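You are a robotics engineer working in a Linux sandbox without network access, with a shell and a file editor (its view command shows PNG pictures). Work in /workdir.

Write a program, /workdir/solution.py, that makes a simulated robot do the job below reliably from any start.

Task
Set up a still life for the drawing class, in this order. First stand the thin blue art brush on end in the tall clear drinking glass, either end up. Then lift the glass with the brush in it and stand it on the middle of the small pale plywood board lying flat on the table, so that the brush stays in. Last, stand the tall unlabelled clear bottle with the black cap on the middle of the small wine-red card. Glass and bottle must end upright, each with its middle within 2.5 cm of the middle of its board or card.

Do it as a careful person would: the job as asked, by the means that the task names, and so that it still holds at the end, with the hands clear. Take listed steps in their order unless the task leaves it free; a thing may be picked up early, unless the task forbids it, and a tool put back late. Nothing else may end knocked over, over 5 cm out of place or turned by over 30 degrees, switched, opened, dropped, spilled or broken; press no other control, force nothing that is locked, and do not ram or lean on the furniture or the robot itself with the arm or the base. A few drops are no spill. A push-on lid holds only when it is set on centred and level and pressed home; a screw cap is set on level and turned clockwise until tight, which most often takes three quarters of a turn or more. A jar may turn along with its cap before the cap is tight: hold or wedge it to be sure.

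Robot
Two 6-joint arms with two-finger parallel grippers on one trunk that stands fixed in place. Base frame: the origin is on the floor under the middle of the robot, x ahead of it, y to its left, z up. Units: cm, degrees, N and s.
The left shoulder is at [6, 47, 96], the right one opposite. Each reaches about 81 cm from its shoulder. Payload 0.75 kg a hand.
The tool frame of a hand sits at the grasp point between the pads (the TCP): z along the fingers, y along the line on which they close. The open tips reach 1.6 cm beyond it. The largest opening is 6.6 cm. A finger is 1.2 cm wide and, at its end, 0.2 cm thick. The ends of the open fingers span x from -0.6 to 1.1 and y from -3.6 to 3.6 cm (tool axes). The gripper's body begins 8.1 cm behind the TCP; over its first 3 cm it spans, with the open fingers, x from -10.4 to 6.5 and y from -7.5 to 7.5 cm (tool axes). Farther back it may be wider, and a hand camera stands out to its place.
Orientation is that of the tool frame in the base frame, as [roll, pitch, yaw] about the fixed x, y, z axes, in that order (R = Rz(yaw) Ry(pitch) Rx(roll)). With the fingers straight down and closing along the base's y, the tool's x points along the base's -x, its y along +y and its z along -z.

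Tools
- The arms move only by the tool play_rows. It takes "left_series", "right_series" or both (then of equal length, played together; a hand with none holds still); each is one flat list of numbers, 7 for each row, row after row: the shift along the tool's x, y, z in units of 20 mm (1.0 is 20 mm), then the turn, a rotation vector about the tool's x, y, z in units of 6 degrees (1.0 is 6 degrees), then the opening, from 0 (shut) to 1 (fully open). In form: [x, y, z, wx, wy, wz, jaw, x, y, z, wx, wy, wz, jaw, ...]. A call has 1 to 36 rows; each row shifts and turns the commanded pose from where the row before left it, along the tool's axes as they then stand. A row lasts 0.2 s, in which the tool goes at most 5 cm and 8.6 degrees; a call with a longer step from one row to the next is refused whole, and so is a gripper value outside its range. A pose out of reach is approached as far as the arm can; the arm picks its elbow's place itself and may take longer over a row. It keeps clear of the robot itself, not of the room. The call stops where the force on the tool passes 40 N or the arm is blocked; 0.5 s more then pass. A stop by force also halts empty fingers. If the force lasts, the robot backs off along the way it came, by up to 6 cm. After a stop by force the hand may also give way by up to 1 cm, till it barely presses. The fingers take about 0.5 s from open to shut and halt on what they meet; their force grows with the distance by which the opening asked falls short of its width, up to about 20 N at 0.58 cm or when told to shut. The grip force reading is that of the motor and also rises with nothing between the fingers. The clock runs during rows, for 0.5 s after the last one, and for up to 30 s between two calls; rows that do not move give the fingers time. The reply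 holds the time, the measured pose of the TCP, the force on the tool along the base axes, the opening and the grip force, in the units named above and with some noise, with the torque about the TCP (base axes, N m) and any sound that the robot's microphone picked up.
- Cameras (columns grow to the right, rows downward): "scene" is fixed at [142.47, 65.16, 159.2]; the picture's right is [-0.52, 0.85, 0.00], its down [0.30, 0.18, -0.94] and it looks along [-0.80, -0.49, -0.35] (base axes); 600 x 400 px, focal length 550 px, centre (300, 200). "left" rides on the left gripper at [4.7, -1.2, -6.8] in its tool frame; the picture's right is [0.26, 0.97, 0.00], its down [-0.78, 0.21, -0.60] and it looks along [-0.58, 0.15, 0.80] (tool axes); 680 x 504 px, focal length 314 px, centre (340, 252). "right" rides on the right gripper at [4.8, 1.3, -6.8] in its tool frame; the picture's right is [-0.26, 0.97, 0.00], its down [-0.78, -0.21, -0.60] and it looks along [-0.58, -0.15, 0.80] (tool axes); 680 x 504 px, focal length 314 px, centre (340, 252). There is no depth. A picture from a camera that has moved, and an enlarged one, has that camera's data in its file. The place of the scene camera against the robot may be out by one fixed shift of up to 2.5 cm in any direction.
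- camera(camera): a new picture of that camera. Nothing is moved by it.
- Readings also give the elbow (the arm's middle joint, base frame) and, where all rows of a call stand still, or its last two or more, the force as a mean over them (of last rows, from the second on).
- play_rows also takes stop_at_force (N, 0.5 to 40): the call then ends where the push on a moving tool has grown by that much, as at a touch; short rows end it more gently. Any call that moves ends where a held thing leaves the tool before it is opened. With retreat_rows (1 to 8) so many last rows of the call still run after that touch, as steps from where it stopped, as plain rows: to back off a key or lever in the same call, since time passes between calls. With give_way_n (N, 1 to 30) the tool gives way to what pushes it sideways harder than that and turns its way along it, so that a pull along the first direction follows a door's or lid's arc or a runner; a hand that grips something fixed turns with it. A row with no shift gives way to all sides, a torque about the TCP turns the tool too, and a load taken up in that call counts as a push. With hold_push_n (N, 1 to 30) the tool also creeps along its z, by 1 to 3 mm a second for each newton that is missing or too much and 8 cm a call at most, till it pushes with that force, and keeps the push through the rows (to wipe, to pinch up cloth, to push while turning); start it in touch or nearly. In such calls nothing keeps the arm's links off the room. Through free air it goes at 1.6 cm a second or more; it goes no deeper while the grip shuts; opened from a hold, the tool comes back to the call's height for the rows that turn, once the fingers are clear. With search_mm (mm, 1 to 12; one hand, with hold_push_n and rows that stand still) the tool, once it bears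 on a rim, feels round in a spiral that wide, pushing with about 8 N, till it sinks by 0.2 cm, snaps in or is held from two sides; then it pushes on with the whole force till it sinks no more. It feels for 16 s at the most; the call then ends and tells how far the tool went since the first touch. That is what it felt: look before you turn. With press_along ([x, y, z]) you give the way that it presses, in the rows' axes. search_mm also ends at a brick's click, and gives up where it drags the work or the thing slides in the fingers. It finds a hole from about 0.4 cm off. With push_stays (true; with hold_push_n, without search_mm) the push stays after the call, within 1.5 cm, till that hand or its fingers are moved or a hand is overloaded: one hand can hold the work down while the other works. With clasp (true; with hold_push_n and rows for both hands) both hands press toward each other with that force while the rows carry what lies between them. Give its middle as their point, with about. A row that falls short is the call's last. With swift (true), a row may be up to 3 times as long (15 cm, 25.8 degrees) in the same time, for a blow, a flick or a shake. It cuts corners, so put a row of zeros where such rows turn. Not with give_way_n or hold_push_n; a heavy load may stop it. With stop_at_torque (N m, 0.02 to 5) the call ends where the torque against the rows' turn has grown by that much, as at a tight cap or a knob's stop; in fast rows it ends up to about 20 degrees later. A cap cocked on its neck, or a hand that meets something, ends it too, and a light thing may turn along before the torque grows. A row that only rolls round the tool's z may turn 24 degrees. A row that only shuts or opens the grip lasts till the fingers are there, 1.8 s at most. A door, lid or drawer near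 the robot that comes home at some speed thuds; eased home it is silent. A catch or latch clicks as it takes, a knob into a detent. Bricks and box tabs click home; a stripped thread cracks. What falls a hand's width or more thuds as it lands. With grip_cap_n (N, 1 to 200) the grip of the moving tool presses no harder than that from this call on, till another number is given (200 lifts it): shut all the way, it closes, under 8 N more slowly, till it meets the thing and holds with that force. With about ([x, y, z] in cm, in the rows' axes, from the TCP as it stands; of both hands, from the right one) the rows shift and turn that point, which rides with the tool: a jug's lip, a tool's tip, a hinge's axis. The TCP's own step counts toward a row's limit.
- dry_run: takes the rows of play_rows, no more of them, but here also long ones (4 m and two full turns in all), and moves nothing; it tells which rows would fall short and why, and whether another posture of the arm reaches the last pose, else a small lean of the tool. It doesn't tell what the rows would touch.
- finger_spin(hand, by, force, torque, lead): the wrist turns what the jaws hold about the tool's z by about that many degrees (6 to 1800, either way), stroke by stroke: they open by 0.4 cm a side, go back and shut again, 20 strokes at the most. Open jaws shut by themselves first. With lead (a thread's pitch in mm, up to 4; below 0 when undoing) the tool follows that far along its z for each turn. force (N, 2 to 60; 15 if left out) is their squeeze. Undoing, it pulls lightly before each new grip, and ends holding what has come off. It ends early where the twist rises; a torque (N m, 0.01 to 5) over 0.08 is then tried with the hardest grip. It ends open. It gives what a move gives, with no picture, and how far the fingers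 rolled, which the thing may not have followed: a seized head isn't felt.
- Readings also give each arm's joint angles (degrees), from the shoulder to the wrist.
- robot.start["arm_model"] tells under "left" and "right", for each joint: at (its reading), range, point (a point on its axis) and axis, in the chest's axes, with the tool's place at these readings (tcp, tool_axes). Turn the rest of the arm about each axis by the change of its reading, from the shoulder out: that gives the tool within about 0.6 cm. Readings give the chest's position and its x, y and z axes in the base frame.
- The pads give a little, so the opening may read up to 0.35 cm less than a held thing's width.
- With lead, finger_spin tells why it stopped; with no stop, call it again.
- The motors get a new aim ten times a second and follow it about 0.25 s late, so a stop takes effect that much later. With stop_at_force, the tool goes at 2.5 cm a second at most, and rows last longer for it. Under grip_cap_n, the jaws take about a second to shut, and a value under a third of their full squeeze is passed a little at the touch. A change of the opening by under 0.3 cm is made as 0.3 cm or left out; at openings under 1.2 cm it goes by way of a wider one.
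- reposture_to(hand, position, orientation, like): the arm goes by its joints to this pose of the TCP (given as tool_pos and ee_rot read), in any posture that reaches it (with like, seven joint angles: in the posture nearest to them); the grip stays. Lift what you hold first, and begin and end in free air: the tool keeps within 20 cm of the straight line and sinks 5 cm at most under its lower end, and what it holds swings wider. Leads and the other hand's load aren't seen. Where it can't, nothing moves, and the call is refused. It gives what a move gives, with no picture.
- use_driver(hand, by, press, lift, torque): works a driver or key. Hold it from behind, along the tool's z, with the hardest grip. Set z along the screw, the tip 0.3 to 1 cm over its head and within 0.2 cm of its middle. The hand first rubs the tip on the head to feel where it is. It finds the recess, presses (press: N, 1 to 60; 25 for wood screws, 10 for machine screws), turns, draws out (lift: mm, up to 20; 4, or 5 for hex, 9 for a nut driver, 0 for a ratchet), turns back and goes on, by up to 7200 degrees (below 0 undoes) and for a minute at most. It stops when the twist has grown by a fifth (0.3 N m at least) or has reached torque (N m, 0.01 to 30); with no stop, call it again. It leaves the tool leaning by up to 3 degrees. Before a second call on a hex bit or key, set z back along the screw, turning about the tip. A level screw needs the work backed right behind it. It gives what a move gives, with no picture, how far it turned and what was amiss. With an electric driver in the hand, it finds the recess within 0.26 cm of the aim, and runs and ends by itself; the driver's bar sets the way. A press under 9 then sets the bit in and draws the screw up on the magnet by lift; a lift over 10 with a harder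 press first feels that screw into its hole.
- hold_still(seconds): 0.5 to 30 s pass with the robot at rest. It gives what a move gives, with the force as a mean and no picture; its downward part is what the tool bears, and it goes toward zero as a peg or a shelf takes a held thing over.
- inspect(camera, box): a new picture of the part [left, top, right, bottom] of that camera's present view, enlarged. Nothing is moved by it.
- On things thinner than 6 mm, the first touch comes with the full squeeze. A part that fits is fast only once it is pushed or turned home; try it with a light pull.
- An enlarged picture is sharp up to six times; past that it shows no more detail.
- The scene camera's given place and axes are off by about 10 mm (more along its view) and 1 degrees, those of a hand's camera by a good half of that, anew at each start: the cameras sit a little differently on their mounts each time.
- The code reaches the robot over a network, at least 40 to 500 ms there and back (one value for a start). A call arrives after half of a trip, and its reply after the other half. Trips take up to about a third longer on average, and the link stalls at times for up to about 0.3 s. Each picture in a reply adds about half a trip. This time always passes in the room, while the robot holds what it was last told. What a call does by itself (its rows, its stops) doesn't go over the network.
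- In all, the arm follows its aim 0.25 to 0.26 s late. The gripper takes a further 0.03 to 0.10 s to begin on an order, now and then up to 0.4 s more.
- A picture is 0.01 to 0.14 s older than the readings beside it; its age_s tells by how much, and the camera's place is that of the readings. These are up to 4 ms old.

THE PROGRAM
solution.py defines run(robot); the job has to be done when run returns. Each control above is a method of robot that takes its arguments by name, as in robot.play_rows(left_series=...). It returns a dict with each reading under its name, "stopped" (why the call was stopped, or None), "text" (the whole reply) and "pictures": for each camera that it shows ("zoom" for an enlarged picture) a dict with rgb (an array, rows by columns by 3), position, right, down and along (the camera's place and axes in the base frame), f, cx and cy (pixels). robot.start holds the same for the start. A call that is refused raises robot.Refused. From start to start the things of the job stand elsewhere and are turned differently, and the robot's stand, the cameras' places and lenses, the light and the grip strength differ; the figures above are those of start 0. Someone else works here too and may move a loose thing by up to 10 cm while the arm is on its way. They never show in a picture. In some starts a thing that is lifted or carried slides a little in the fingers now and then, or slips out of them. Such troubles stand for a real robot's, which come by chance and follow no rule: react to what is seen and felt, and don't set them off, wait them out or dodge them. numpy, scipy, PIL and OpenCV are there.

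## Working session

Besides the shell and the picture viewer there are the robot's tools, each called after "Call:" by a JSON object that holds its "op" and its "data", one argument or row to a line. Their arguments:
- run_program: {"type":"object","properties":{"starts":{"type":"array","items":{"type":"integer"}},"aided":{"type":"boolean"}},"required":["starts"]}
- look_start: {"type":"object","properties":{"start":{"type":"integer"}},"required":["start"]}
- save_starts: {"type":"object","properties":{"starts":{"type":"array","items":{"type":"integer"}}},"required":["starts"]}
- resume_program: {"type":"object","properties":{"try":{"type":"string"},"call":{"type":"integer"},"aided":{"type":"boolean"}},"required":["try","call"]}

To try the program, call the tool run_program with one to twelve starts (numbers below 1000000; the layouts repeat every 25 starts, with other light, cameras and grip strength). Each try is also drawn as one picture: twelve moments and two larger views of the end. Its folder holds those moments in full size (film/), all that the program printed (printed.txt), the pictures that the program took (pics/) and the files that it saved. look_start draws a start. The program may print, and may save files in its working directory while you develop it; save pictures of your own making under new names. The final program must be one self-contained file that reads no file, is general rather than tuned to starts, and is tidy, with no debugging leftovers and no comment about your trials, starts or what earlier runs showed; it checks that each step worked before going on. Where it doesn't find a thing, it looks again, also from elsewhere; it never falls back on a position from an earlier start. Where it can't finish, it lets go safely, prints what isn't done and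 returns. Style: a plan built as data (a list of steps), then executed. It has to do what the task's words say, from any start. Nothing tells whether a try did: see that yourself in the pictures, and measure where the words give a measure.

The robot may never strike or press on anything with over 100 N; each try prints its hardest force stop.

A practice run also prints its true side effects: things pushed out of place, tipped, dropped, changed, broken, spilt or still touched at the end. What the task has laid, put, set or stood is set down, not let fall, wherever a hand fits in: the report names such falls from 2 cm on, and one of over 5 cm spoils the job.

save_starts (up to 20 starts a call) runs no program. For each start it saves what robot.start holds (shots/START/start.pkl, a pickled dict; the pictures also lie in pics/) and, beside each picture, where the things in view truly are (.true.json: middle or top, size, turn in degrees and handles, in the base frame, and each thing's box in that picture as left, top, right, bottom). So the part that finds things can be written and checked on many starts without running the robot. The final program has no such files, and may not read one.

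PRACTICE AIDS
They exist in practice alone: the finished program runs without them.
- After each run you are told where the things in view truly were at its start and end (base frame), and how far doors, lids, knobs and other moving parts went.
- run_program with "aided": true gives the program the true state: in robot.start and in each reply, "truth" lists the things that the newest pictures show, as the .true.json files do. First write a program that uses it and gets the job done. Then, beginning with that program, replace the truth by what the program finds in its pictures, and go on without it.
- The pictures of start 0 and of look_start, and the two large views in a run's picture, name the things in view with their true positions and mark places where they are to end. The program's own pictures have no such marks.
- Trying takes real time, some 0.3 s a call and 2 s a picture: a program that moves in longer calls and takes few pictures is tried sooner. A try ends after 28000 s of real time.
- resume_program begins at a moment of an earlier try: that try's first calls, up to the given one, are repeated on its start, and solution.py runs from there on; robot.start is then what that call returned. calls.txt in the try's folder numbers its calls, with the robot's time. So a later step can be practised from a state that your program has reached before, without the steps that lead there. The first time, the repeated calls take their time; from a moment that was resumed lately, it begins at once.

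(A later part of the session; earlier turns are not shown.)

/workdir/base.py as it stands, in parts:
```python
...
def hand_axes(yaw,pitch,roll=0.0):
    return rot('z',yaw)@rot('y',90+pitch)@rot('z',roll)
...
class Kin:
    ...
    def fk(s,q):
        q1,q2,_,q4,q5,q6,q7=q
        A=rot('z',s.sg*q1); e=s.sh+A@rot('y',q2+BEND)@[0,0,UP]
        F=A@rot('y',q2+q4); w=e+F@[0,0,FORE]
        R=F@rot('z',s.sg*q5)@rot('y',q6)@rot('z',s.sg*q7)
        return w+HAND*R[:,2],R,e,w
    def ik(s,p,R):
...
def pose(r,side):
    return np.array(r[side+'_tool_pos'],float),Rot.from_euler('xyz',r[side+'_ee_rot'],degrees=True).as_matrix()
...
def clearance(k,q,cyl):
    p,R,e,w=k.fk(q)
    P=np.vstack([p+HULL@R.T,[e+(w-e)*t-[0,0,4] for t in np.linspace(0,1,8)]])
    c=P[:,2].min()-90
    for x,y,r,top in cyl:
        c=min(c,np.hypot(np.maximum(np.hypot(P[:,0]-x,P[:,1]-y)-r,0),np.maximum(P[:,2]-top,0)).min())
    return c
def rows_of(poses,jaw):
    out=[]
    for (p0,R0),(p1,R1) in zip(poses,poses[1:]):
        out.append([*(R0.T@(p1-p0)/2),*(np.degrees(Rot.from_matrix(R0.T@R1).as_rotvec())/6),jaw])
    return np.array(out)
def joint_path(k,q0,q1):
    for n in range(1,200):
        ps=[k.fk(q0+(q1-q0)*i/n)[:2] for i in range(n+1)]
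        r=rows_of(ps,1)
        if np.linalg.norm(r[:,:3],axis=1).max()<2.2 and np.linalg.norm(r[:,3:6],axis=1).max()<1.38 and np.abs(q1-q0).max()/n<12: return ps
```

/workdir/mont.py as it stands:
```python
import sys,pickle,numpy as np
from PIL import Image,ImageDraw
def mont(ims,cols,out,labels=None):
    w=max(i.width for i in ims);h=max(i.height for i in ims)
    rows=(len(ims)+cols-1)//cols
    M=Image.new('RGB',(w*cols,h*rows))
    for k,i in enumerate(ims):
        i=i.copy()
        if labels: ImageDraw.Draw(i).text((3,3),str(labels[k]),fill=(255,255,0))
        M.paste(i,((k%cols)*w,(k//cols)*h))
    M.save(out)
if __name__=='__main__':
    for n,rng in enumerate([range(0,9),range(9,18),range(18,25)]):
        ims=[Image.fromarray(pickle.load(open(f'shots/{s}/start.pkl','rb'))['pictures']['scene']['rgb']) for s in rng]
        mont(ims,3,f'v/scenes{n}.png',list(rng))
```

```bash
cd /workdir && cat > calib2.py <<'E'
from calib1 import *
np.set_printoptions(suppress=True,linewidth=220,precision=2)
D=pickle.load(open('calib.pkl','rb'))
J=[0,1,3,4,5,6]
def grav(k,q):
    def V(q):
        p,R,e,w=k.fk(q); return 9.81e-2*(0.8*(e[2]+96)/2+0.75*(e[2]+w[2])/2+0.9*(w+R@[-1.5,0,8])[2])
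    return np.array([(V(q+np.eye(7)[j]*0.01)-V(q))/np.radians(0.01) for j in J])
rv=lambda v:Rot.from_rotvec(np.radians(v)).as_matrix()
for key in sorted({d[:2] for d in D}):
    G=[d for d in D if d[:2]==key]; k=Kin(key[1]); gs=[grav(k,np.array(g[2][key[1]+'_joint angles'])) for g in G]
    for mode in ('base','sag','play','gain','play+sag'):
        def res(x,show=False):
            out=[]
            for (f,side,r,pic,s),g in zip(G,gs):
                q=np.array(r[side+'_joint angles']); p,R,_,_=k.fk(q)
                dq=np.zeros(7);dq[J]=x[:6]
                if 'sag' in mode: dq[J[1:]]-=x[12:17]*g[1:]
                if 'play' in mode: dq[J[1:]]-=x[17:22]*np.tanh(g[1:]/0.05)
                if 'gain' in mode: dq[J]+=x[17:23]*q[J]/57.3
                p1,R1,_,_=k.fk(q+dq)
                if 'base' in mode: B=rv(x[12:15]); p1=k.sh+B@(p1-k.sh)+x[15:18]; R1=B@R1
                cp=R.T@(pic['position']-p); 
                m=x[6:12]
                pos=p1+R1@(cp+m[:3]); dR=R1@rv(m[3:])@R.T
                e=np.r_[pos-pic['position'],np.degrees(Rot.from_matrix(dR).as_rotvec())]-s[0]
                H=np.linalg.inv(np.linalg.inv(s[6])*0.3+np.diag([.05,.05,.05,.1,.1,.1])**2)
                out.append(e if show else np.linalg.cholesky(H).T@e)
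            return np.array(out) if show else np.r_[np.ravel(out),x[:6]/6,x[6:9]/0.5,x[9:12]/0.8,x[12:]/4]
        o=least_squares(res,np.zeros(23),loss='soft_l1')
        print(key[0][5:-8],key[1][0],len(G),mode.ljust(9),o.x[:6].round(1),o.x[6:12].round(1),o.x[12:].round(1),'rms',np.sqrt((res(o.x,True)**2).mean(0)).round(1),round(o.cost))
E
python3 calib2.py
```

```text
004_start0 l 14 base      [-0.5  0.9 -0.5  3.5  1.8  3.1] [ 0.8 -0.7 -1.5 -0.1 -0.3  0. ] [ 0.6 -1.   0.2  1.   0.2  0.   0.   0.   0.   0.   0. ] rms [0.4 0.2 0.2 0.3 0.7 0.1] 51
004_start0 l 14 sag       [-1.5  1.6 -2.4  3.3  1.9  2.2] [ 0.8 -0.8 -1.5 -0.4 -0.2  0.1] [-0.   0.3 -1.  -0.8 -0.5  0.   0.   0.   0.   0.   0. ] rms [0.4 0.4 0.3 0.6 0.7 0.1] 74
004_start0 l 14 play      [-1.5  0.9 -0.9  3.3  1.9  2.1] [ 0.8 -0.8 -1.4 -0.4 -0.3  0.1] [-0.   0.  -0.  -0.   0.   0.4 -0.4 -0.2 -0.1  0.   0. ] rms [0.4 0.4 0.3 0.6 0.7 0.1] 77
004_start0 l 14 gain      [-1.   1.6 -2.2  3.2  1.7  2.3] [ 0.8 -0.7 -1.5 -0.3 -0.2  0.1] [-0.   0.  -0.  -0.  -0.  -0.5  0.4  0.5  0.3  0.1  0.1] rms [0.4 0.3 0.3 0.5 0.7 0.1] 62
004_start0 l 14 play+sag  [-1.5  1.1 -1.8  3.3  1.9  2.2] [ 0.8 -0.8 -1.5 -0.4 -0.2  0.1] [-0.   0.3 -0.4 -1.1 -0.2  0.5 -0.8 -0.2  0.1 -0.   0. ] rms [0.4 0.4 0.3 0.6 0.7 0.1] 72
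004_start0 r 12 base      [-0.1  0.9 -0.4 -0.1 -2.1 -1.9] [ 0.2  0.3  0.8  0.3  0.8 -0.1] [ 1.1 -1.4 -0.  -1.1 -0.1 -1.4  0.   0.   0.   0.   0. ] rms [0.2 0.3 0.3 0.4 0.4 0.2] 34
004_start0 r 12 sag       [ 0.6 -1.7 -1.  -0.1 -2.4 -1. ] [ 0.3  0.4  0.6  0.1  0.8 -0.1] [0.1 0.5 0.3 0.5 1.7 0.  0.  0.  0.  0.  0. ] rms [0.7 0.4 0.7 0.5 1.7 0.3] 108
004_start0 r 12 play      [ 0.6 -0.3  0.5 -0.1 -2.  -0.9] [ 0.3  0.4  0.4  0.1  0.9 -0.1] [-0.  -0.   0.   0.   0.  -0.2  0.2  0.  -0.2  0.1  0. ] rms [0.7 0.4 0.8 0.5 1.7 0.2] 116
004_start0 r 12 gain      [-0.8 -1.8  0.1 -0.  -1.7 -1. ] [ 0.2  0.3  1.3  0.1  0.8 -0.1] [ 0.   0.   0.  -0.  -0.   1.7  1.5  0.7 -0.2  0.2  0.1] rms [0.6 0.3 0.6 0.5 1.6 0.2] 101
004_start0 r 12 play+sag  [ 0.6 -1.3 -0.7 -0.1 -1.5 -1. ] [ 0.3  0.3  0.6  0.1  0.8 -0.1] [ 0.2  0.6  0.4  1.1  0.5 -0.6 -0.3 -0.  -1.2  0.1  0. ] rms [0.6 0.4 0.7 0.5 1.6 0.2] 106
004_start12 l 8 base      [-0.   0.8 -0.8  0.4  2.5  0.1] [-0.5 -0.5 -0.5  0.   0.3  0.1] [ 0.6 -0.4  0.   0.8 -0.1  0.3  0.   0.   0.   0.   0. ] rms [0.3 0.1 0.1 0.2 0.5 0.1] 18
004_start12 l 8 sag       [-0.4  2.2 -2.9  0.3  2.5 -0.5] [-0.6 -0.6 -0.4 -0.2  0.1  0.1] [-0.1  0.2 -1.3  0.5  2.1  0.   0.   0.   0.   0.   0. ] rms [0.3 0.3 0.2 0.5 0.5 0.2] 46
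004_start12 l 8 play      [-0.5  0.8 -1.   0.4  1.7 -0.7] [-0.7 -0.7 -0.2 -0.4  0.4  0.1] [ 0.  -0.  -0.   0.   0.   0.3 -0.4 -0.2  0.6  0.3  0. ] rms [0.3 0.4 0.2 0.5 0.6 0.2] 50
004_start12 l 8 gain      [ 0.6  2.3 -2.   0.2  2.4 -0.5] [-0.5 -0.6 -0.9 -0.3  0.5  0.1] [ 0.  -0.  -0.   0.   0.  -1.3 -0.7 -0.1 -0.2 -0.2  0.3] rms [0.3 0.2 0.2 0.4 0.5 0.2] 36
004_start12 l 8 play+sag  [-0.4  1.5 -2.3  0.4  1.9 -0.5] [-0.6 -0.6 -0.5 -0.2  0.1  0.1] [-0.1  0.3 -0.8  0.4 -2.8  0.7 -1.  -0.2  0.6  0.4  0. ] rms [0.3 0.3 0.2 0.5 0.5 0.1] 44
004_start12 r 8 base      [-0.1 -0.  -0.3  0.4  0.8 -2.2] [-0.6  0.   0.4 -0.6  0.  -0.1] [ 0.4 -0.  -0.1  0.1 -0.  -0.6  0.   0.   0.   0.   0. ] rms [0.1 0.1 0.1 0.1 0.3 0.1] 10
004_start12 r 8 sag       [-0.3 -0.4 -0.6  0.6  0.5 -2. ] [-0.5  0.1  0.6 -0.5 -0.1 -0.1] [0.  0.2 0.  0.  1.1 0.  0.  0.  0.  0.  0. ] rms [0.2 0.2 0.2 0.2 0.4 0.3] 27
004_start12 r 8 play      [-0.3 -0.1 -0.   0.5  0.  -1.9] [-0.5  0.1  0.6 -0.5 -0.1 -0.1] [-0.   0.  -0.  -0.  -0.  -0.  -0.   0.   0.6  0.3  0. ] rms [0.2 0.2 0.2 0.2 0.4 0.4] 27
004_start12 r 8 gain      [-0.6 -0.4  0.   0.5  0.8 -2. ] [-0.5  0.1  0.8 -0.5 -0.1 -0.1] [-0.   0.  -0.   0.   0.   0.3  0.3  0.1 -0.  -0.1  0. ] rms [0.2 0.2 0.2 0.2 0.4 0.4] 26
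004_start12 r 8 play+sag  [-0.3 -0.2 -0.3  0.6 -0.2 -2. ] [-0.5  0.1  0.6 -0.5 -0.1 -0.1] [ 0.   0.1 -0.2 -0.  -0.  -0.1 -0.1  0.1  0.7  0.2  0. ] rms [0.2 0.2 0.2 0.2 0.4 0.3] 26
004_start4 l 13 base      [-0.5  0.6 -0.1  3.2  1.4  2.4] [ 0.6 -0.7 -0.2 -0.2 -0.6  0. ] [ 0.6 -1.2  0.2  0.8  0.3 -0.3  0.   0.   0.   0.   0. ] rms [0.3 0.2 0.2 0.3 0.5 0.3] 49
004_start4 l 13 sag       [-1.4  0.7 -1.5  3.1  1.5  1.3] [ 0.7 -0.6  0.2 -0.4 -0.7  0. ] [-0.   0.2 -0.5 -0.7  0.2  0.   0.   0.   0.   0.   0. ] rms [0.4 0.4 0.4 0.5 0.7 0.2] 81
004_start4 l 13 play      [-1.4  0.3 -0.4  3.1  1.5  1.3] [ 0.7 -0.6  0.2 -0.4 -0.7  0. ] [ 0.   0.  -0.  -0.  -0.   0.1 -0.2 -0.2 -0.1 -0.   0. ] rms [0.4 0.3 0.4 0.6 0.8 0.3] 86
004_start4 l 13 gain      [-1.4  0.8 -1.9  3.1  0.7  1.3] [ 0.7 -0.6  0.1 -0.4 -0.8  0. ] [-0.  -0.   0.  -0.   0.  -0.1  0.3  0.6  0.3  0.6  0. ] rms [0.4 0.3 0.4 0.5 0.7 0.3] 77
004_start4 l 13 play+sag  [-1.4  0.6 -1.1  3.1  1.5  1.4] [ 0.7 -0.6  0.1 -0.4 -0.7  0. ] [-0.   0.2 -0.1 -1.   0.7  0.2 -0.5 -0.2  0.1 -0.   0. ] rms [0.4 0.3 0.4 0.6 0.7 0.2] 80
004_start4 r 14 base      [ 0.8  0.5 -0.  -2.1  0.5 -0.2] [-0.1  0.1  0.3  0.   0.6 -0. ] [ 0.  -1.3  0.3  0.5 -0.4 -0.6  0.   0.   0.   0.   0. ] rms [0.4 0.3 0.4 0.5 0.5 0.4] 42
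004_start4 r 14 sag       [ 0.7  0.2  1.2 -2.2  0.6 -0.8] [ 0.   0.2  0.3  0.1  0.5 -0. ] [-0.  -0.3  0.2 -0.3 -0.5  0.   0.   0.   0.   0.   0. ] rms [0.5 0.3 0.6 0.5 1.  0.4] 77
004_start4 r 14 play      [ 0.6  0.1  0.  -2.2  0.6 -0.8] [ 0.   0.2  0.3  0.1  0.5 -0. ] [ 0.  -0.  -0.   0.  -0.   0.1  0.   0.  -0.1 -0.   0. ] rms [0.5 0.3 0.6 0.5 1.  0.4] 78
004_start4 r 14 gain      [ 0.6 -0.2  0.1 -2.2  0.7 -0.8] [ 0.   0.1  0.4  0.1  0.5 -0. ] [ 0.  -0.   0.  -0.   0.   0.1  0.3  0.1 -0.1 -0.2 -0. ] rms [0.5 0.3 0.6 0.5 1.  0.4] 76
004_start4 r 14 play+sag  [ 0.7  0.1  0.7 -2.3  0.6 -0.8] [ 0.   0.2  0.3  0.1  0.5 -0. ] [-0.  -0.2  0.3 -0.3 -0.2  0.1  0.3 -0.1 -0.  -0.   0. ] rms [0.5 0.3 0.6 0.5 1.  0.4] 76
```

```bash
cd /workdir && cat base.py > solution.py; cat >> solution.py <<'E'
def run(robot):
    log=[]; fr=[]
    T={t['name']:t for t in robot.start['truth']}
    g=np.array(T['tall glass']['centre']); b=np.array(T['drawing ink bottle']['centre']); br=T['art brush']
    S={'r':robot.start}
    cmd={s:np.array(robot.start[s+'_joint angles']) for s in('left','right')}
    def go(side,q1,jaw=1.0):
        k=Kin(side); rows=rows_of(joint_path(k,cmd[side],q1),jaw)
        for i in range(0,len(rows),36): S['r']=robot.play_rows(**{side+'_series':rows[i:i+36].ravel().tolist()})
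        cmd[side]=q1.copy(); return S['r']
    def snap(tag,side):
        log.append((tag,side,S['r'],robot.camera(camera=side)))
    up=np.array([0,-35,0,75,0,90,0.])
    for side,o,h in(('right',g,100.5),('left',b,110.3)):
        k=Kin(side); rad=np.degrees(np.arctan2(o[1]-k.sh[1],o[0]-k.sh[0]))
        R=hand_axes(rad+20*k.sg,12,180); f=np.array([*R[:2,2]/np.linalg.norm(R[:2,2]),0])
        P=lambda back,dz:np.array([o[0],o[1],h+dz])-f*back
        go(side,up)
        for back,dz in((14,18),(14,8),(12,3),(9,0),(6.5,0)):
            q=k.ik(P(back,dz),R)
            if q is None: print('no ik',side,back); continue
            go(side,q); snap(f'{side}{back},{dz}',side)
        q=k.ik(P(13,10),R); go(side,k.ik(P(13,0),R)); go(side,q)
        for d in [1.5,1.5,-.5,-.5,-.5,-.5,-.5,-.5,-3,0,.5,.5,.5,.5,.5,.5]:
            q=q+d*np.array([1,-1,0,-1,1,1,1]); r=go(side,q)
            e=q-np.array(r[side+'_joint angles']); fr.append((side,d,q,r))
            print(side[0],d,e[[0,1,3,4,5,6]].round(1),r[side+'_ft_force'])
        r=robot.hold_still(seconds=3);print('held',(q-np.array(r[side+'_joint angles'])).round(1))
        go(side,k.ik(P(14,18),R))
        for jaw in (0.5,0.0,1.0):
            S['r']=robot.play_rows(**{side+'_series':[0,0,0,0,0,0,jaw]*3}); snap(f'jaw{jaw}',side)
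        go(side,up)
    sc=robot.start['pictures']['scene']
    for o,hs in((g,(97.5,)),(b,(108,96))):
        for h in hs:
            d=np.array([o[0],o[1],h])-sc['position']; z=d@sc['along']; u=300+sc['f']*(d@sc['right'])/z; v=200+sc['f']*(d@sc['down'])/z; w=sc['f']*16/z
            try: log.append(('zoom','zoom',S['r'],robot.inspect(camera='scene',box=[int(u-w),int(v-w/1.5),int(u+w),int(v+w/1.5)])))
            except robot.Refused as e: print(e)
    pickle.dump((robot.start,log,fr),open('log.pkl','wb'))
E
```

```text
(no output)
```

Call:
{"op": "run_program", "data": {
  "starts": [11,13],
  "aided": true
}}

```text
start 11: the program ran to its end; ended at 113 s after 79 calls; force stops 0; side effects: none; picture: runs/005_start11/film.png
truly, at the start (base frame, cm): art brush middle [58.3, -31.4, 90.5], turned -20.0 degrees; tall glass middle [49.9, -11.7, 97.5], turned 81.0 degrees; rough plywood blank middle [51.1, 7.0, 90.9], turned 141.0 degrees; drawing ink bottle middle [71.8, 30.6, 101.4], turned -32.0 degrees; book cover board middle [44.6, 24.9, 90.1], turned -2.0 degrees
truly, at the end (base frame, cm): art brush middle [58.3, -31.4, 90.5], turned -20.0 degrees; tall glass middle [49.9, -11.7, 97.5], turned 81.0 degrees; rough plywood blank middle [51.1, 7.0, 90.9], turned 141.0 degrees; drawing ink bottle middle [71.8, 30.6, 101.4], turned -32.0 degrees; book cover board middle [44.6, 24.9, 90.1], turned -2.0 degrees
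truly, parts that move: lino brayer roller turns from 0 (shut) to 360 (open) degrees: -4 at the start, -4 to -4 on the way, -4 at the end; soap spray bottle trigger turns from 0 (shut) to 20 (open) degrees: -0 at the start, -0 to -0 on the way, -0 at the end
r 1.5 [-0.2 -1.5 -0.8 -0.1  0.7  0.9] [1.2, 0.7, -9.3]
r 1.5 [-0.1 -1.5 -0.8  0.5  0.6  0.5] [0.5, 0.5, -8.9]
r -0.5 [-0.6 -0.9 -0.2 -0.2  0.1  0.3] [2.0, 1.4, -2.9]
r -0.5 [-0.5 -0.4  0.3 -0.1  0.1  0.4] [6.9, 2.4, 3.8]
r -0.5 [-0.5  0.1  0.1 -0.3 -0.   0.8] [2.4, 0.2, 5.6]
r -0.5 [-0.6  0.3  0.5 -0.1  0.3  0.3] [0.9, 0.4, 5.2]
r -0.5 [-0.7  0.2  0.4 -0.3  0.2  0.3] [1.2, 1.0, 5.6]
r -0.5 [-0.4  0.3  0.4 -0.1  0.2  0.1] [1.2, 0.0, 5.7]
r -3 [-0.3  0.2  0.8  0.3 -0.3 -0.5] [1.1, 0.3, 5.0]
r 0 [-0.2  0.1  0.6 -0.1  0.2  0.3] [2.4, -1.5, 6.2]
r 0.5 [ 0.2 -0.4  0.1  0.8  0.3 -0.3] [-5.1, -0.7, -2.2]
r 0.5 [ 0.2 -0.9 -0.4  0.3  0.4  0.1] [-2.6, -1.5, -4.5]
r 0.5 [ 0.2 -1.4 -0.4  0.3  0.3  0.3] [0.9, -0.4, -8.4]
r 0.5 [-0.1 -1.3 -0.5  0.4  0.8  0.3] [2.1, -0.4, -9.3]
r 0.5 [ 0.  -1.6 -0.4  0.3  0.4  0.4] [1.2, -0.7, -9.8]
r 0.5 [-0.2 -1.4 -0.5  0.1  0.9  0.5] [1.0, -0.1, -9.0]
held [-0.2 -1.4  0.  -0.4 -0.   0.9  0.5]
l 1.5 [ 0.3 -1.5 -1.1  0.6  0.2  0.2] [0.2, 0.0, -6.9]
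l 1.5 [ 0.1 -1.9 -0.2  0.8  0.1 -0.4] [7.2, 0.8, -2.4]
l -0.5 [-0.1 -1.3  0.1 -0.3 -0.4  0.6] [13.4, -0.4, 7.3]
l -0.5 [-0.  -0.8  0.2 -0.1 -0.4  0.2] [8.2, 1.3, 5.3]
l -0.5 [-0.2 -0.4  0.2  0.3 -0.1 -0.1] [4.1, 1.1, 4.9]
l -0.5 [-0.1  0.1  0.1 -0.1 -0.4  0.2] [1.0, 0.5, 5.3]
l -0.5 [ 0.1  0.4 -0.3 -0.3 -0.4  0.5] [1.1, 0.3, 5.8]
l -0.5 [ 0.1  0.2  0.1 -0.3 -0.7  0.4] [1.9, 0.7, 6.9]
l -3 [-0.3  0.7 -0.1  0.1 -0.4 -0.2] [1.8, 0.8, 5.1]
l 0 [-0.3  0.7 -0.2  0.1 -0.3 -0.1] [1.8, 0.7, 6.2]
l 0.5 [-0.   0.2 -0.7  0.7  0.2 -0.4] [-7.3, 0.8, -1.5]
l 0.5 [ 0.1 -0.3 -0.6  0.5  0.1 -0.2] [-10.8, -0.9, -6.1]
l 0.5 [ 0.3 -0.8 -0.5  0.5  0.1  0. ] [-7.2, -0.3, -4.5]
l 0.5 [ 0.2 -1.3 -0.3  0.8  0.3 -0.5] [0.6, -1.2, -4.7]
l 0.5 [ 0.4 -1.8 -0.6  0.4  0.2  0. ] [0.8, -0.2, -6.7]
l 0.5 [ 0.4 -1.8 -0.4  0.8  0.1 -0.2] [1.7, -0.4, -6.1]
held [ 0.4 -1.8  0.  -0.4  0.8  0.1 -0.3]
606 is not a number from 0 to 600

start 13: the program ran to its end; ended at 101 s after 79 calls; force stops 0; side effects: none; picture: runs/005_start13/film.png
truly, at the start (base frame, cm): art brush middle [58.8, -25.9, 90.5], turned -142.0 degrees; tall glass middle [59.0, -7.5, 97.5], turned 174.0 degrees; rough plywood blank middle [50.3, 7.7, 90.9], turned 98.0 degrees; drawing ink bottle middle [60.6, 33.6, 101.4], turned 157.0 degrees; book cover board middle [47.1, 28.6, 90.1], turned -163.0 degrees; lid middle [60.6, 33.6, 112.3], turned 156.0 degrees
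truly, at the end (base frame, cm): art brush middle [58.8, -25.9, 90.5], turned -142.0 degrees; tall glass middle [59.0, -7.5, 97.5], turned 174.0 degrees; rough plywood blank middle [50.3, 7.7, 90.9], turned 98.0 degrees; drawing ink bottle middle [60.6, 33.6, 101.4], turned 157.0 degrees; book cover board middle [47.1, 28.6, 90.1], turned -163.0 degrees; lid middle [60.6, 33.6, 112.3], turned 156.0 degrees
truly, parts that move: lino brayer roller turns from 0 (shut) to 360 (open) degrees: -4 at the start, -4 to -4 on the way, -4 at the end; wide brayer roller turns from 0 (shut) to 360 (open) degrees: -1.5 at the start, -1.5 to -1.5 on the way, -1.5 at the end
r 1.5 [ 0.3 -1.7 -0.7  0.5  0.3  0.2] [-0.6, -0.6, -7.9]
r 1.5 [ 0.3 -1.7 -0.7  0.6  0.2  0.1] [-1.0, 0.0, -7.8]
r -0.5 [-0.1 -1.2  0.   0.6 -0.2 -0.3] [0.7, 0.6, -4.3]
r -0.5 [-0.1 -0.7  0.5  0.2  0.  -0.1] [7.2, 3.4, 2.5]
r -0.5 [-0.1 -0.2  0.9  0.6 -0.1 -0.6] [3.9, 0.9, 5.4]
r -0.5 [-0.3  0.2  0.7  0.5  0.2 -0.5] [1.9, 1.2, 5.3]
r -0.5 [-0.3  0.1  0.8  0.5  0.1 -0.5] [2.0, 1.3, 5.7]
r -0.5 [-0.3  0.1  0.8  0.3  0.1 -0.6] [2.6, 0.1, 5.3]
r -3 [-0.2  0.3  0.9  0.7 -0.1 -1.1] [1.9, 1.5, 4.9]
r 0 [-0.1  0.2  0.7  0.7  0.  -1. ] [3.3, 0.4, 4.3]
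r 0.5 [ 0.3 -0.3  0.2  1.2  0.3 -0.8] [-5.7, -1.2, -0.5]
r 0.5 [ 0.1 -0.8 -0.2  0.8  0.6 -0.7] [-7.1, -1.9, -3.5]
r 0.5 [ 0.1 -1.3 -0.4  0.9  0.7 -0.3] [-3.6, -1.5, -6.6]
r 0.5 [ 0.2 -1.8  0.   1.1  0.3 -0.9] [-2.5, -0.9, -8.0]
r 0.5 [ 0.2 -2.2 -0.1  0.8  0.2 -0.5] [-0.8, -0.1, -8.8]
r 0.5 [ 0.1 -1.9 -0.4  0.7  0.5 -0.3] [-0.5, -1.2, -8.1]
held [ 0.1 -1.9  0.  -0.4  0.7  0.5 -0.4]
l 1.5 [ 0.7 -1.2 -0.5  0.6 -0.4 -0.1] [1.2, -0.1, -8.1]
l 1.5 [ 0.7 -1.1 -0.6  0.4 -0.2  0.2] [0.7, 0.1, -8.5]
l -0.5 [ 0.3 -0.4 -0.1 -0.2 -0.6  0. ] [5.2, 0.8, 1.5]
l -0.5 [ 0.3  0.1  0.3 -0.2 -0.8  0.1] [4.8, 1.3, 5.6]
l -0.5 [ 0.4  0.4  0.5 -0.1 -1.  -0.1] [0.4, 0.5, 5.9]
l -0.5 [ 0.2  0.4  0.4 -0.1 -0.6  0.1] [1.1, 0.3, 6.2]
l -0.5 [-0.1  0.6  0.2 -0.2 -0.2  0.3] [0.0, -0.3, 6.6]
l -0.5 [-0.1  0.5  0.1 -0.5 -0.3  0.5] [1.2, 1.6, 6.5]
l -3 [-0.3  0.7  0.3 -0.4 -0.4  0.1] [1.7, 0.5, 7.1]
l 0 [-0.2  0.6  0.1 -0.4 -0.2  0.3] [1.3, 0.9, 5.5]
l 0.5 [ 0.1  0.1 -0.4  0.   0.1  0.2] [-2.1, -1.8, 1.0]
l 0.5 [ 0.3 -0.4 -0.6  0.4  0.  -0.1] [-6.4, -1.8, -9.1]
l 0.5 [ 0.3 -0.9 -0.7  0.  -0.1  0.4] [-2.9, -1.7, -7.7]
l 0.5 [ 0.3 -1.4 -0.5  0.2 -0.1  0.2] [1.3, -1.1, -7.6]
l 0.5 [ 0.2 -1.5 -0.4  0.6 -0.1 -0.2] [0.6, -0.2, -9.8]
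l 0.5 [ 0.3 -1.4 -0.7  0.1  0.   0.2] [1.4, 0.1, -8.2]
held [ 0.3 -1.3  0.  -0.7  0.  -0.1  0.2]
```

```bash
cd /workdir && python3 -c "
from mont import *
st,log,fr=pickle.load(open('runs/005_start11/log.pkl','rb'))
print([l[0] for l in log])
L=[log[i] for i in (0,1,2,3,4,6,9,11,12)]
mont([Image.fromarray(l[3]['pictures'][l[1]]['rgb']) for l in L],3,'v/a.png',[l[0] for l in L])
st,log,fr=pickle.load(open('runs/005_start13/log.pkl','rb'))
L=log[-3:]
mont([Image.fromarray(l[3]['pictures'][l[1]]['rgb']) for l in L],3,'v/b.png',[l[0] for l in L])
"
```

```text
['right14,18', 'right14,8', 'right12,3', 'right9,0', 'right6.5,0', 'jaw0.5', 'jaw0.0', 'jaw1.0', 'left14,18', 'left14,8', 'left12,3', 'left9,0', 'left6.5,0', 'jaw0.5', 'jaw0.0', 'jaw1.0', 'zoom', 'zoom']
```

View /workdir/v/a.png

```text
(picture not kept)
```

View /workdir/v/b.png

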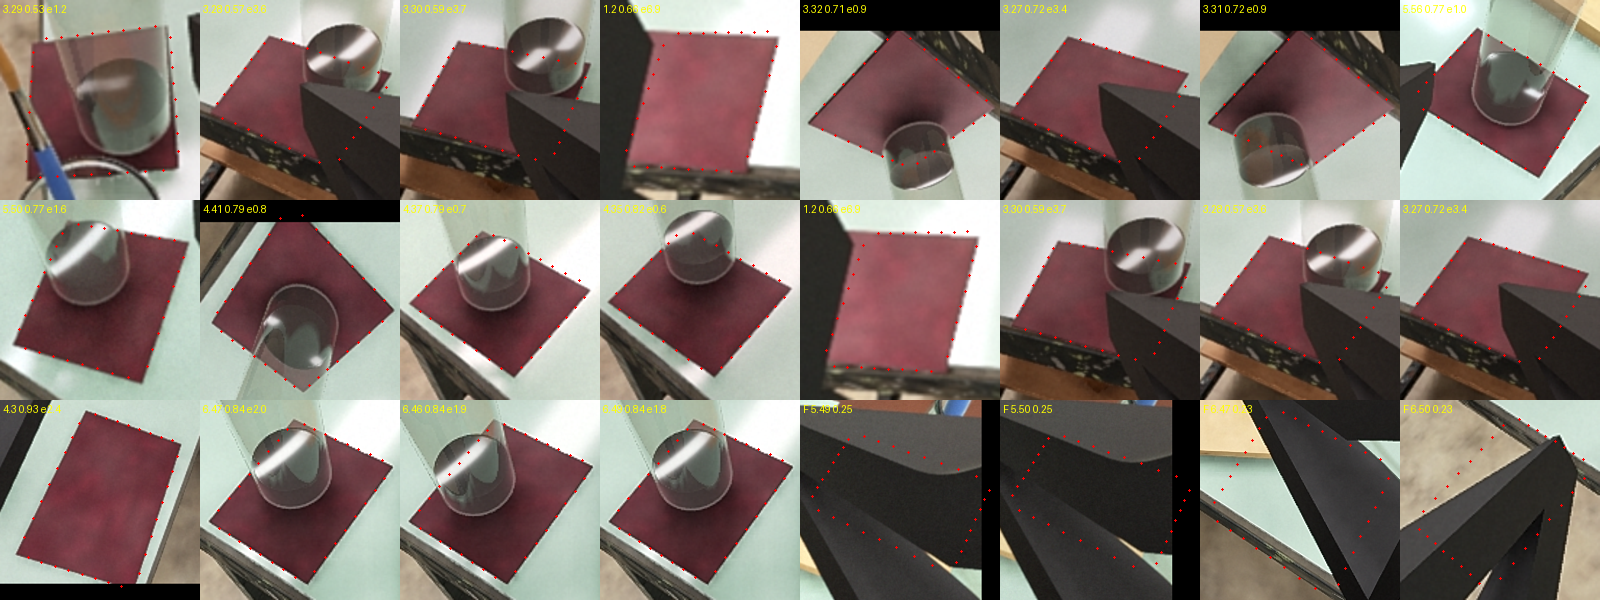

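```bash
cd /workdir && ls && cat base.py > solution.py; cat >> solution.py <<'E'
def run(robot):
    log=[]; S={'r':robot.start}
    cmd={s:np.array(robot.start[s+'_joint angles']) for s in('left','right')}
    def go(side,q1,jaw=1.0):
        k=Kin(side); rows=rows_of(joint_path(k,cmd[side],q1),jaw)
        for i in range(0,len(rows),36): S['r']=robot.play_rows(**{side+'_series':rows[i:i+36].ravel().tolist()})
        cmd[side]=q1.copy(); return S['r']
    sc=robot.start['pictures']['scene']; k=Kin('right')
    p=np.array([48,-30,122.]); v=p-sc['position']; v/=np.linalg.norm(v)
    ims=[]
    for name in ('y','x','z'):
        best=None
        for a in range(0,360,10):
          for sg in(1,-1):
            e1=np.cross(v,[0,0,1]);e1/=np.linalg.norm(e1);e2=np.cross(v,e1); w=np.cos(np.radians(a))*e1+np.sin(np.radians(a))*e2
            u=sg*v
            R={'y':np.c_[np.cross(u,w),u,w],'x':np.c_[u,np.cross(w,u),w],'z':np.c_[w,np.cross(u,w),u]}[name]
            if name=='z' and sg==1: continue
            q=k.ik(p+R[:,2]*6,R)
            if q is not None and clearance(k,q,[])>20:
                c=np.abs(q-cmd['right']).max()
                if best is None or c<best[0]: best=(c,q)
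        if best is None: print('none',name); continue
        r=go('right',best[1]); pm,Rm=pose(r,'right')
        d=pm-Rm[:,2]*8-sc['position']; z=d@sc['along']; u=300+sc['f']*(d@sc['right'])/z; vv=200+sc['f']*(d@sc['down'])/z; w=sc['f']*24/z
        log.append((name,r,robot.inspect(camera='scene',box=[max(0,int(u-w)),max(0,int(vv-w/1.5)),min(600,int(u+w)),min(400,int(vv+w/1.5))])))
    r=robot.play_rows(right_series=[0,0,0,0,0,0,0]*3); print(r['text'])
    print(robot.dry_run(right_series=[0,0,0,0,0,0,0,30,0,0,0,0,0,0]))
    pickle.dump((robot.start,log),open('log.pkl','wb'))
E
```

```text
base.py
calib.pkl
calib1.py
calib2.py
kin.py
mont.py
pics
runs
shots
show1.py
solution.py
start0
summ.py
v
```

Call:
{"op": "run_program", "data": {
  "starts": [13],
  "aided": true
}}

```text
start 13: the program ran to its end; ended at 20 s after 9 calls; force stops 0; side effects: none; picture: runs/006_start13/film.png
truly, at the start (base frame, cm): art brush middle [58.8, -25.9, 90.5], turned -142.0 degrees; tall glass middle [59.0, -7.5, 97.5], turned 174.0 degrees; rough plywood blank middle [50.3, 7.7, 90.9], turned 98.0 degrees; drawing ink bottle middle [60.6, 33.6, 101.4], turned 157.0 degrees; book cover board middle [47.1, 28.6, 90.1], turned -163.0 degrees; lid middle [60.6, 33.6, 112.3], turned 156.0 degrees
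truly, at the end (base frame, cm): art brush middle [58.8, -25.9, 90.5], turned -142.0 degrees; tall glass middle [59.0, -7.5, 97.5], turned 174.0 degrees; rough plywood blank middle [50.3, 7.7, 90.9], turned 98.0 degrees; drawing ink bottle middle [60.6, 33.6, 101.4], turned 157.0 degrees; book cover board middle [47.1, 28.6, 90.1], turned -163.0 degrees; lid middle [60.6, 33.6, 112.3], turned 156.0 degrees; lino brayer middle [82.9, -15.6, 94.0], turned -88.0 degrees
clock: 19.6
left_tool_pos: [29.99, 47.09, 115.71]
left_ee_rot: [-179.9, -0.5, -179.9]
left_ft_force: [-0.3, -1.9, -2.7]
left_mean force: [-1.17, -1.33, -1.81]
left_torque: [0.1, -0.34, 0.09]
left_grip_width: 6.59
left_finger_force: 0.0
left_joint angles: [-0.3, -19.3, 0.0, 91.0, 0.1, 108.8, -0.2]
left_elbow: [1.7, 47.01, 126.3]
right_tool_pos: [54.62, -30.17, 121.53]
right_ee_rot: [84.3, 0.9, 84.0]
right_ft_force: [13.5, 10.4, 2.4]
right_mean force: [13.98, 10.01, 2.59]
right_torque: [0.1, -0.06, -0.33]
right_grip_width: 0.0
right_finger_force: 24.4
right_joint angles: [33.2, -1.4, 0.0, 104.1, -113.0, 43.0, -155.4]
right_elbow: [10.4, -44.19, 126.11]
right joints allow a turn about the tool's z of: [330.0, -20.0]
chest position: [0.0, -0.0, 96.0]
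chest axes: [[1.0, 0.0, 0.0], [0.0, 1.0, 0.0], [0.0, 0.0, 1.0]]
{'stopped': None, 'text': 'right hand would fall short: row 2 (row 2: joint 6 at its end (1 is at the shoulder); short by 40.1 cm and 1.0 degrees; no clear posture reaches the last pose from here)', 'right hand would fall short': 'row 2 (row 2: joint 6 at its end (1 is at the shoulder); short by 40.1 cm and 1.0 degrees; no clear posture reaches the last pose from here)', 'truth': [{'name': 'art brush', 'centre': [58.8, -25.9, 90.5], 'size': [22.5, 0.9, 1.0], 'yaw': -142.0, 'tilt': 0, 'foot_top_z': [90.0, 91.0]}, {'name': 'tall glass', 'centre': [59.0, -7.5, 97.5], 'size': [6.4, 6.2, 15.0], 'yaw': 174.0, 'tilt': 0, 'foot_top_z': [90.0, 105.0]}, {'name': 'rough plywood blank', 'centre': [50.3, 7.7, 90.9], 'size': [16.0, 13.0, 1.8], 'yaw': 98.0, 'tilt': 0, 'foot_top_z': [90.0, 91.8]}, {'name': 'drawing ink bottle', 'centre': [60.6, 33.6, 101.4], 'size': [6.4, 6.4, 22.8], 'yaw': 157.0, 'tilt': 0, 'foot_top_z': [90.0, 112.8]}, {'name': 'book cover board', 'centre': [47.1, 28.6, 90.1], 'size': [11.0, 13.0, 0.3], 'yaw': -163.0, 'tilt': 0, 'foot_top_z': [90.0, 90.3]}, {'name': 'lid', 'centre': [60.6, 33.6, 112.3], 'size': [3.2, 3.2, 1.6], 'yaw': 156.0, 'tilt': 0, 'foot_top_z': [111.5, 113.1]}, {'name': 'lino brayer', 'centre': [82.9, -15.6, 94.0], 'size': [18.3, 12.1, 8.0], 'yaw': -88.0, 'tilt': 2, 'foot_top_z': [89.7, 98.3]}], 'pictures': {}}
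```

```bash
cd /workdir && cat > show2.py <<'E'
from mont import *
import cv2,sys
from base import *
st,log=pickle.load(open('runs/006_start13/log.pkl','rb'))
def proj(c,P):
    d=np.atleast_2d(P)-c['position']; z=d@c['along']
    return np.c_[c['cx']+c['f']*(d@c['right'])/z,c['cy']+c['f']*(d@c['down'])/z]
ims=[]
for name,r,c in log:
    pic=c['pictures']['zoom']; im=(255*(pic['rgb']/255.)**0.55).astype(np.uint8).copy(); p,R=pose(r,'right')
    a,b={'y':(0,2),'x':(1,2),'z':(0,1)}[name]
    for i in range(-20,11,5):
        for j in range(-25,11,5):
            X=np.zeros(3);X[a]=i;X[b]=j
            if name=='z':X[2]=-9
            u=proj(pic,p+R@X)[0].round().astype(int)
            cv2.circle(im,tuple(map(int,u)),2,(255,0,0),-1); cv2.putText(im,f'{i},{j}',(int(u[0])+3,int(u[1])),0,0.3,(255,255,0))
    ims.append(Image.fromarray(im))
mont(ims,3,'v/a.png',[l[0] for l in log])
E
python3 show2.py
```

```text
(no output)
```

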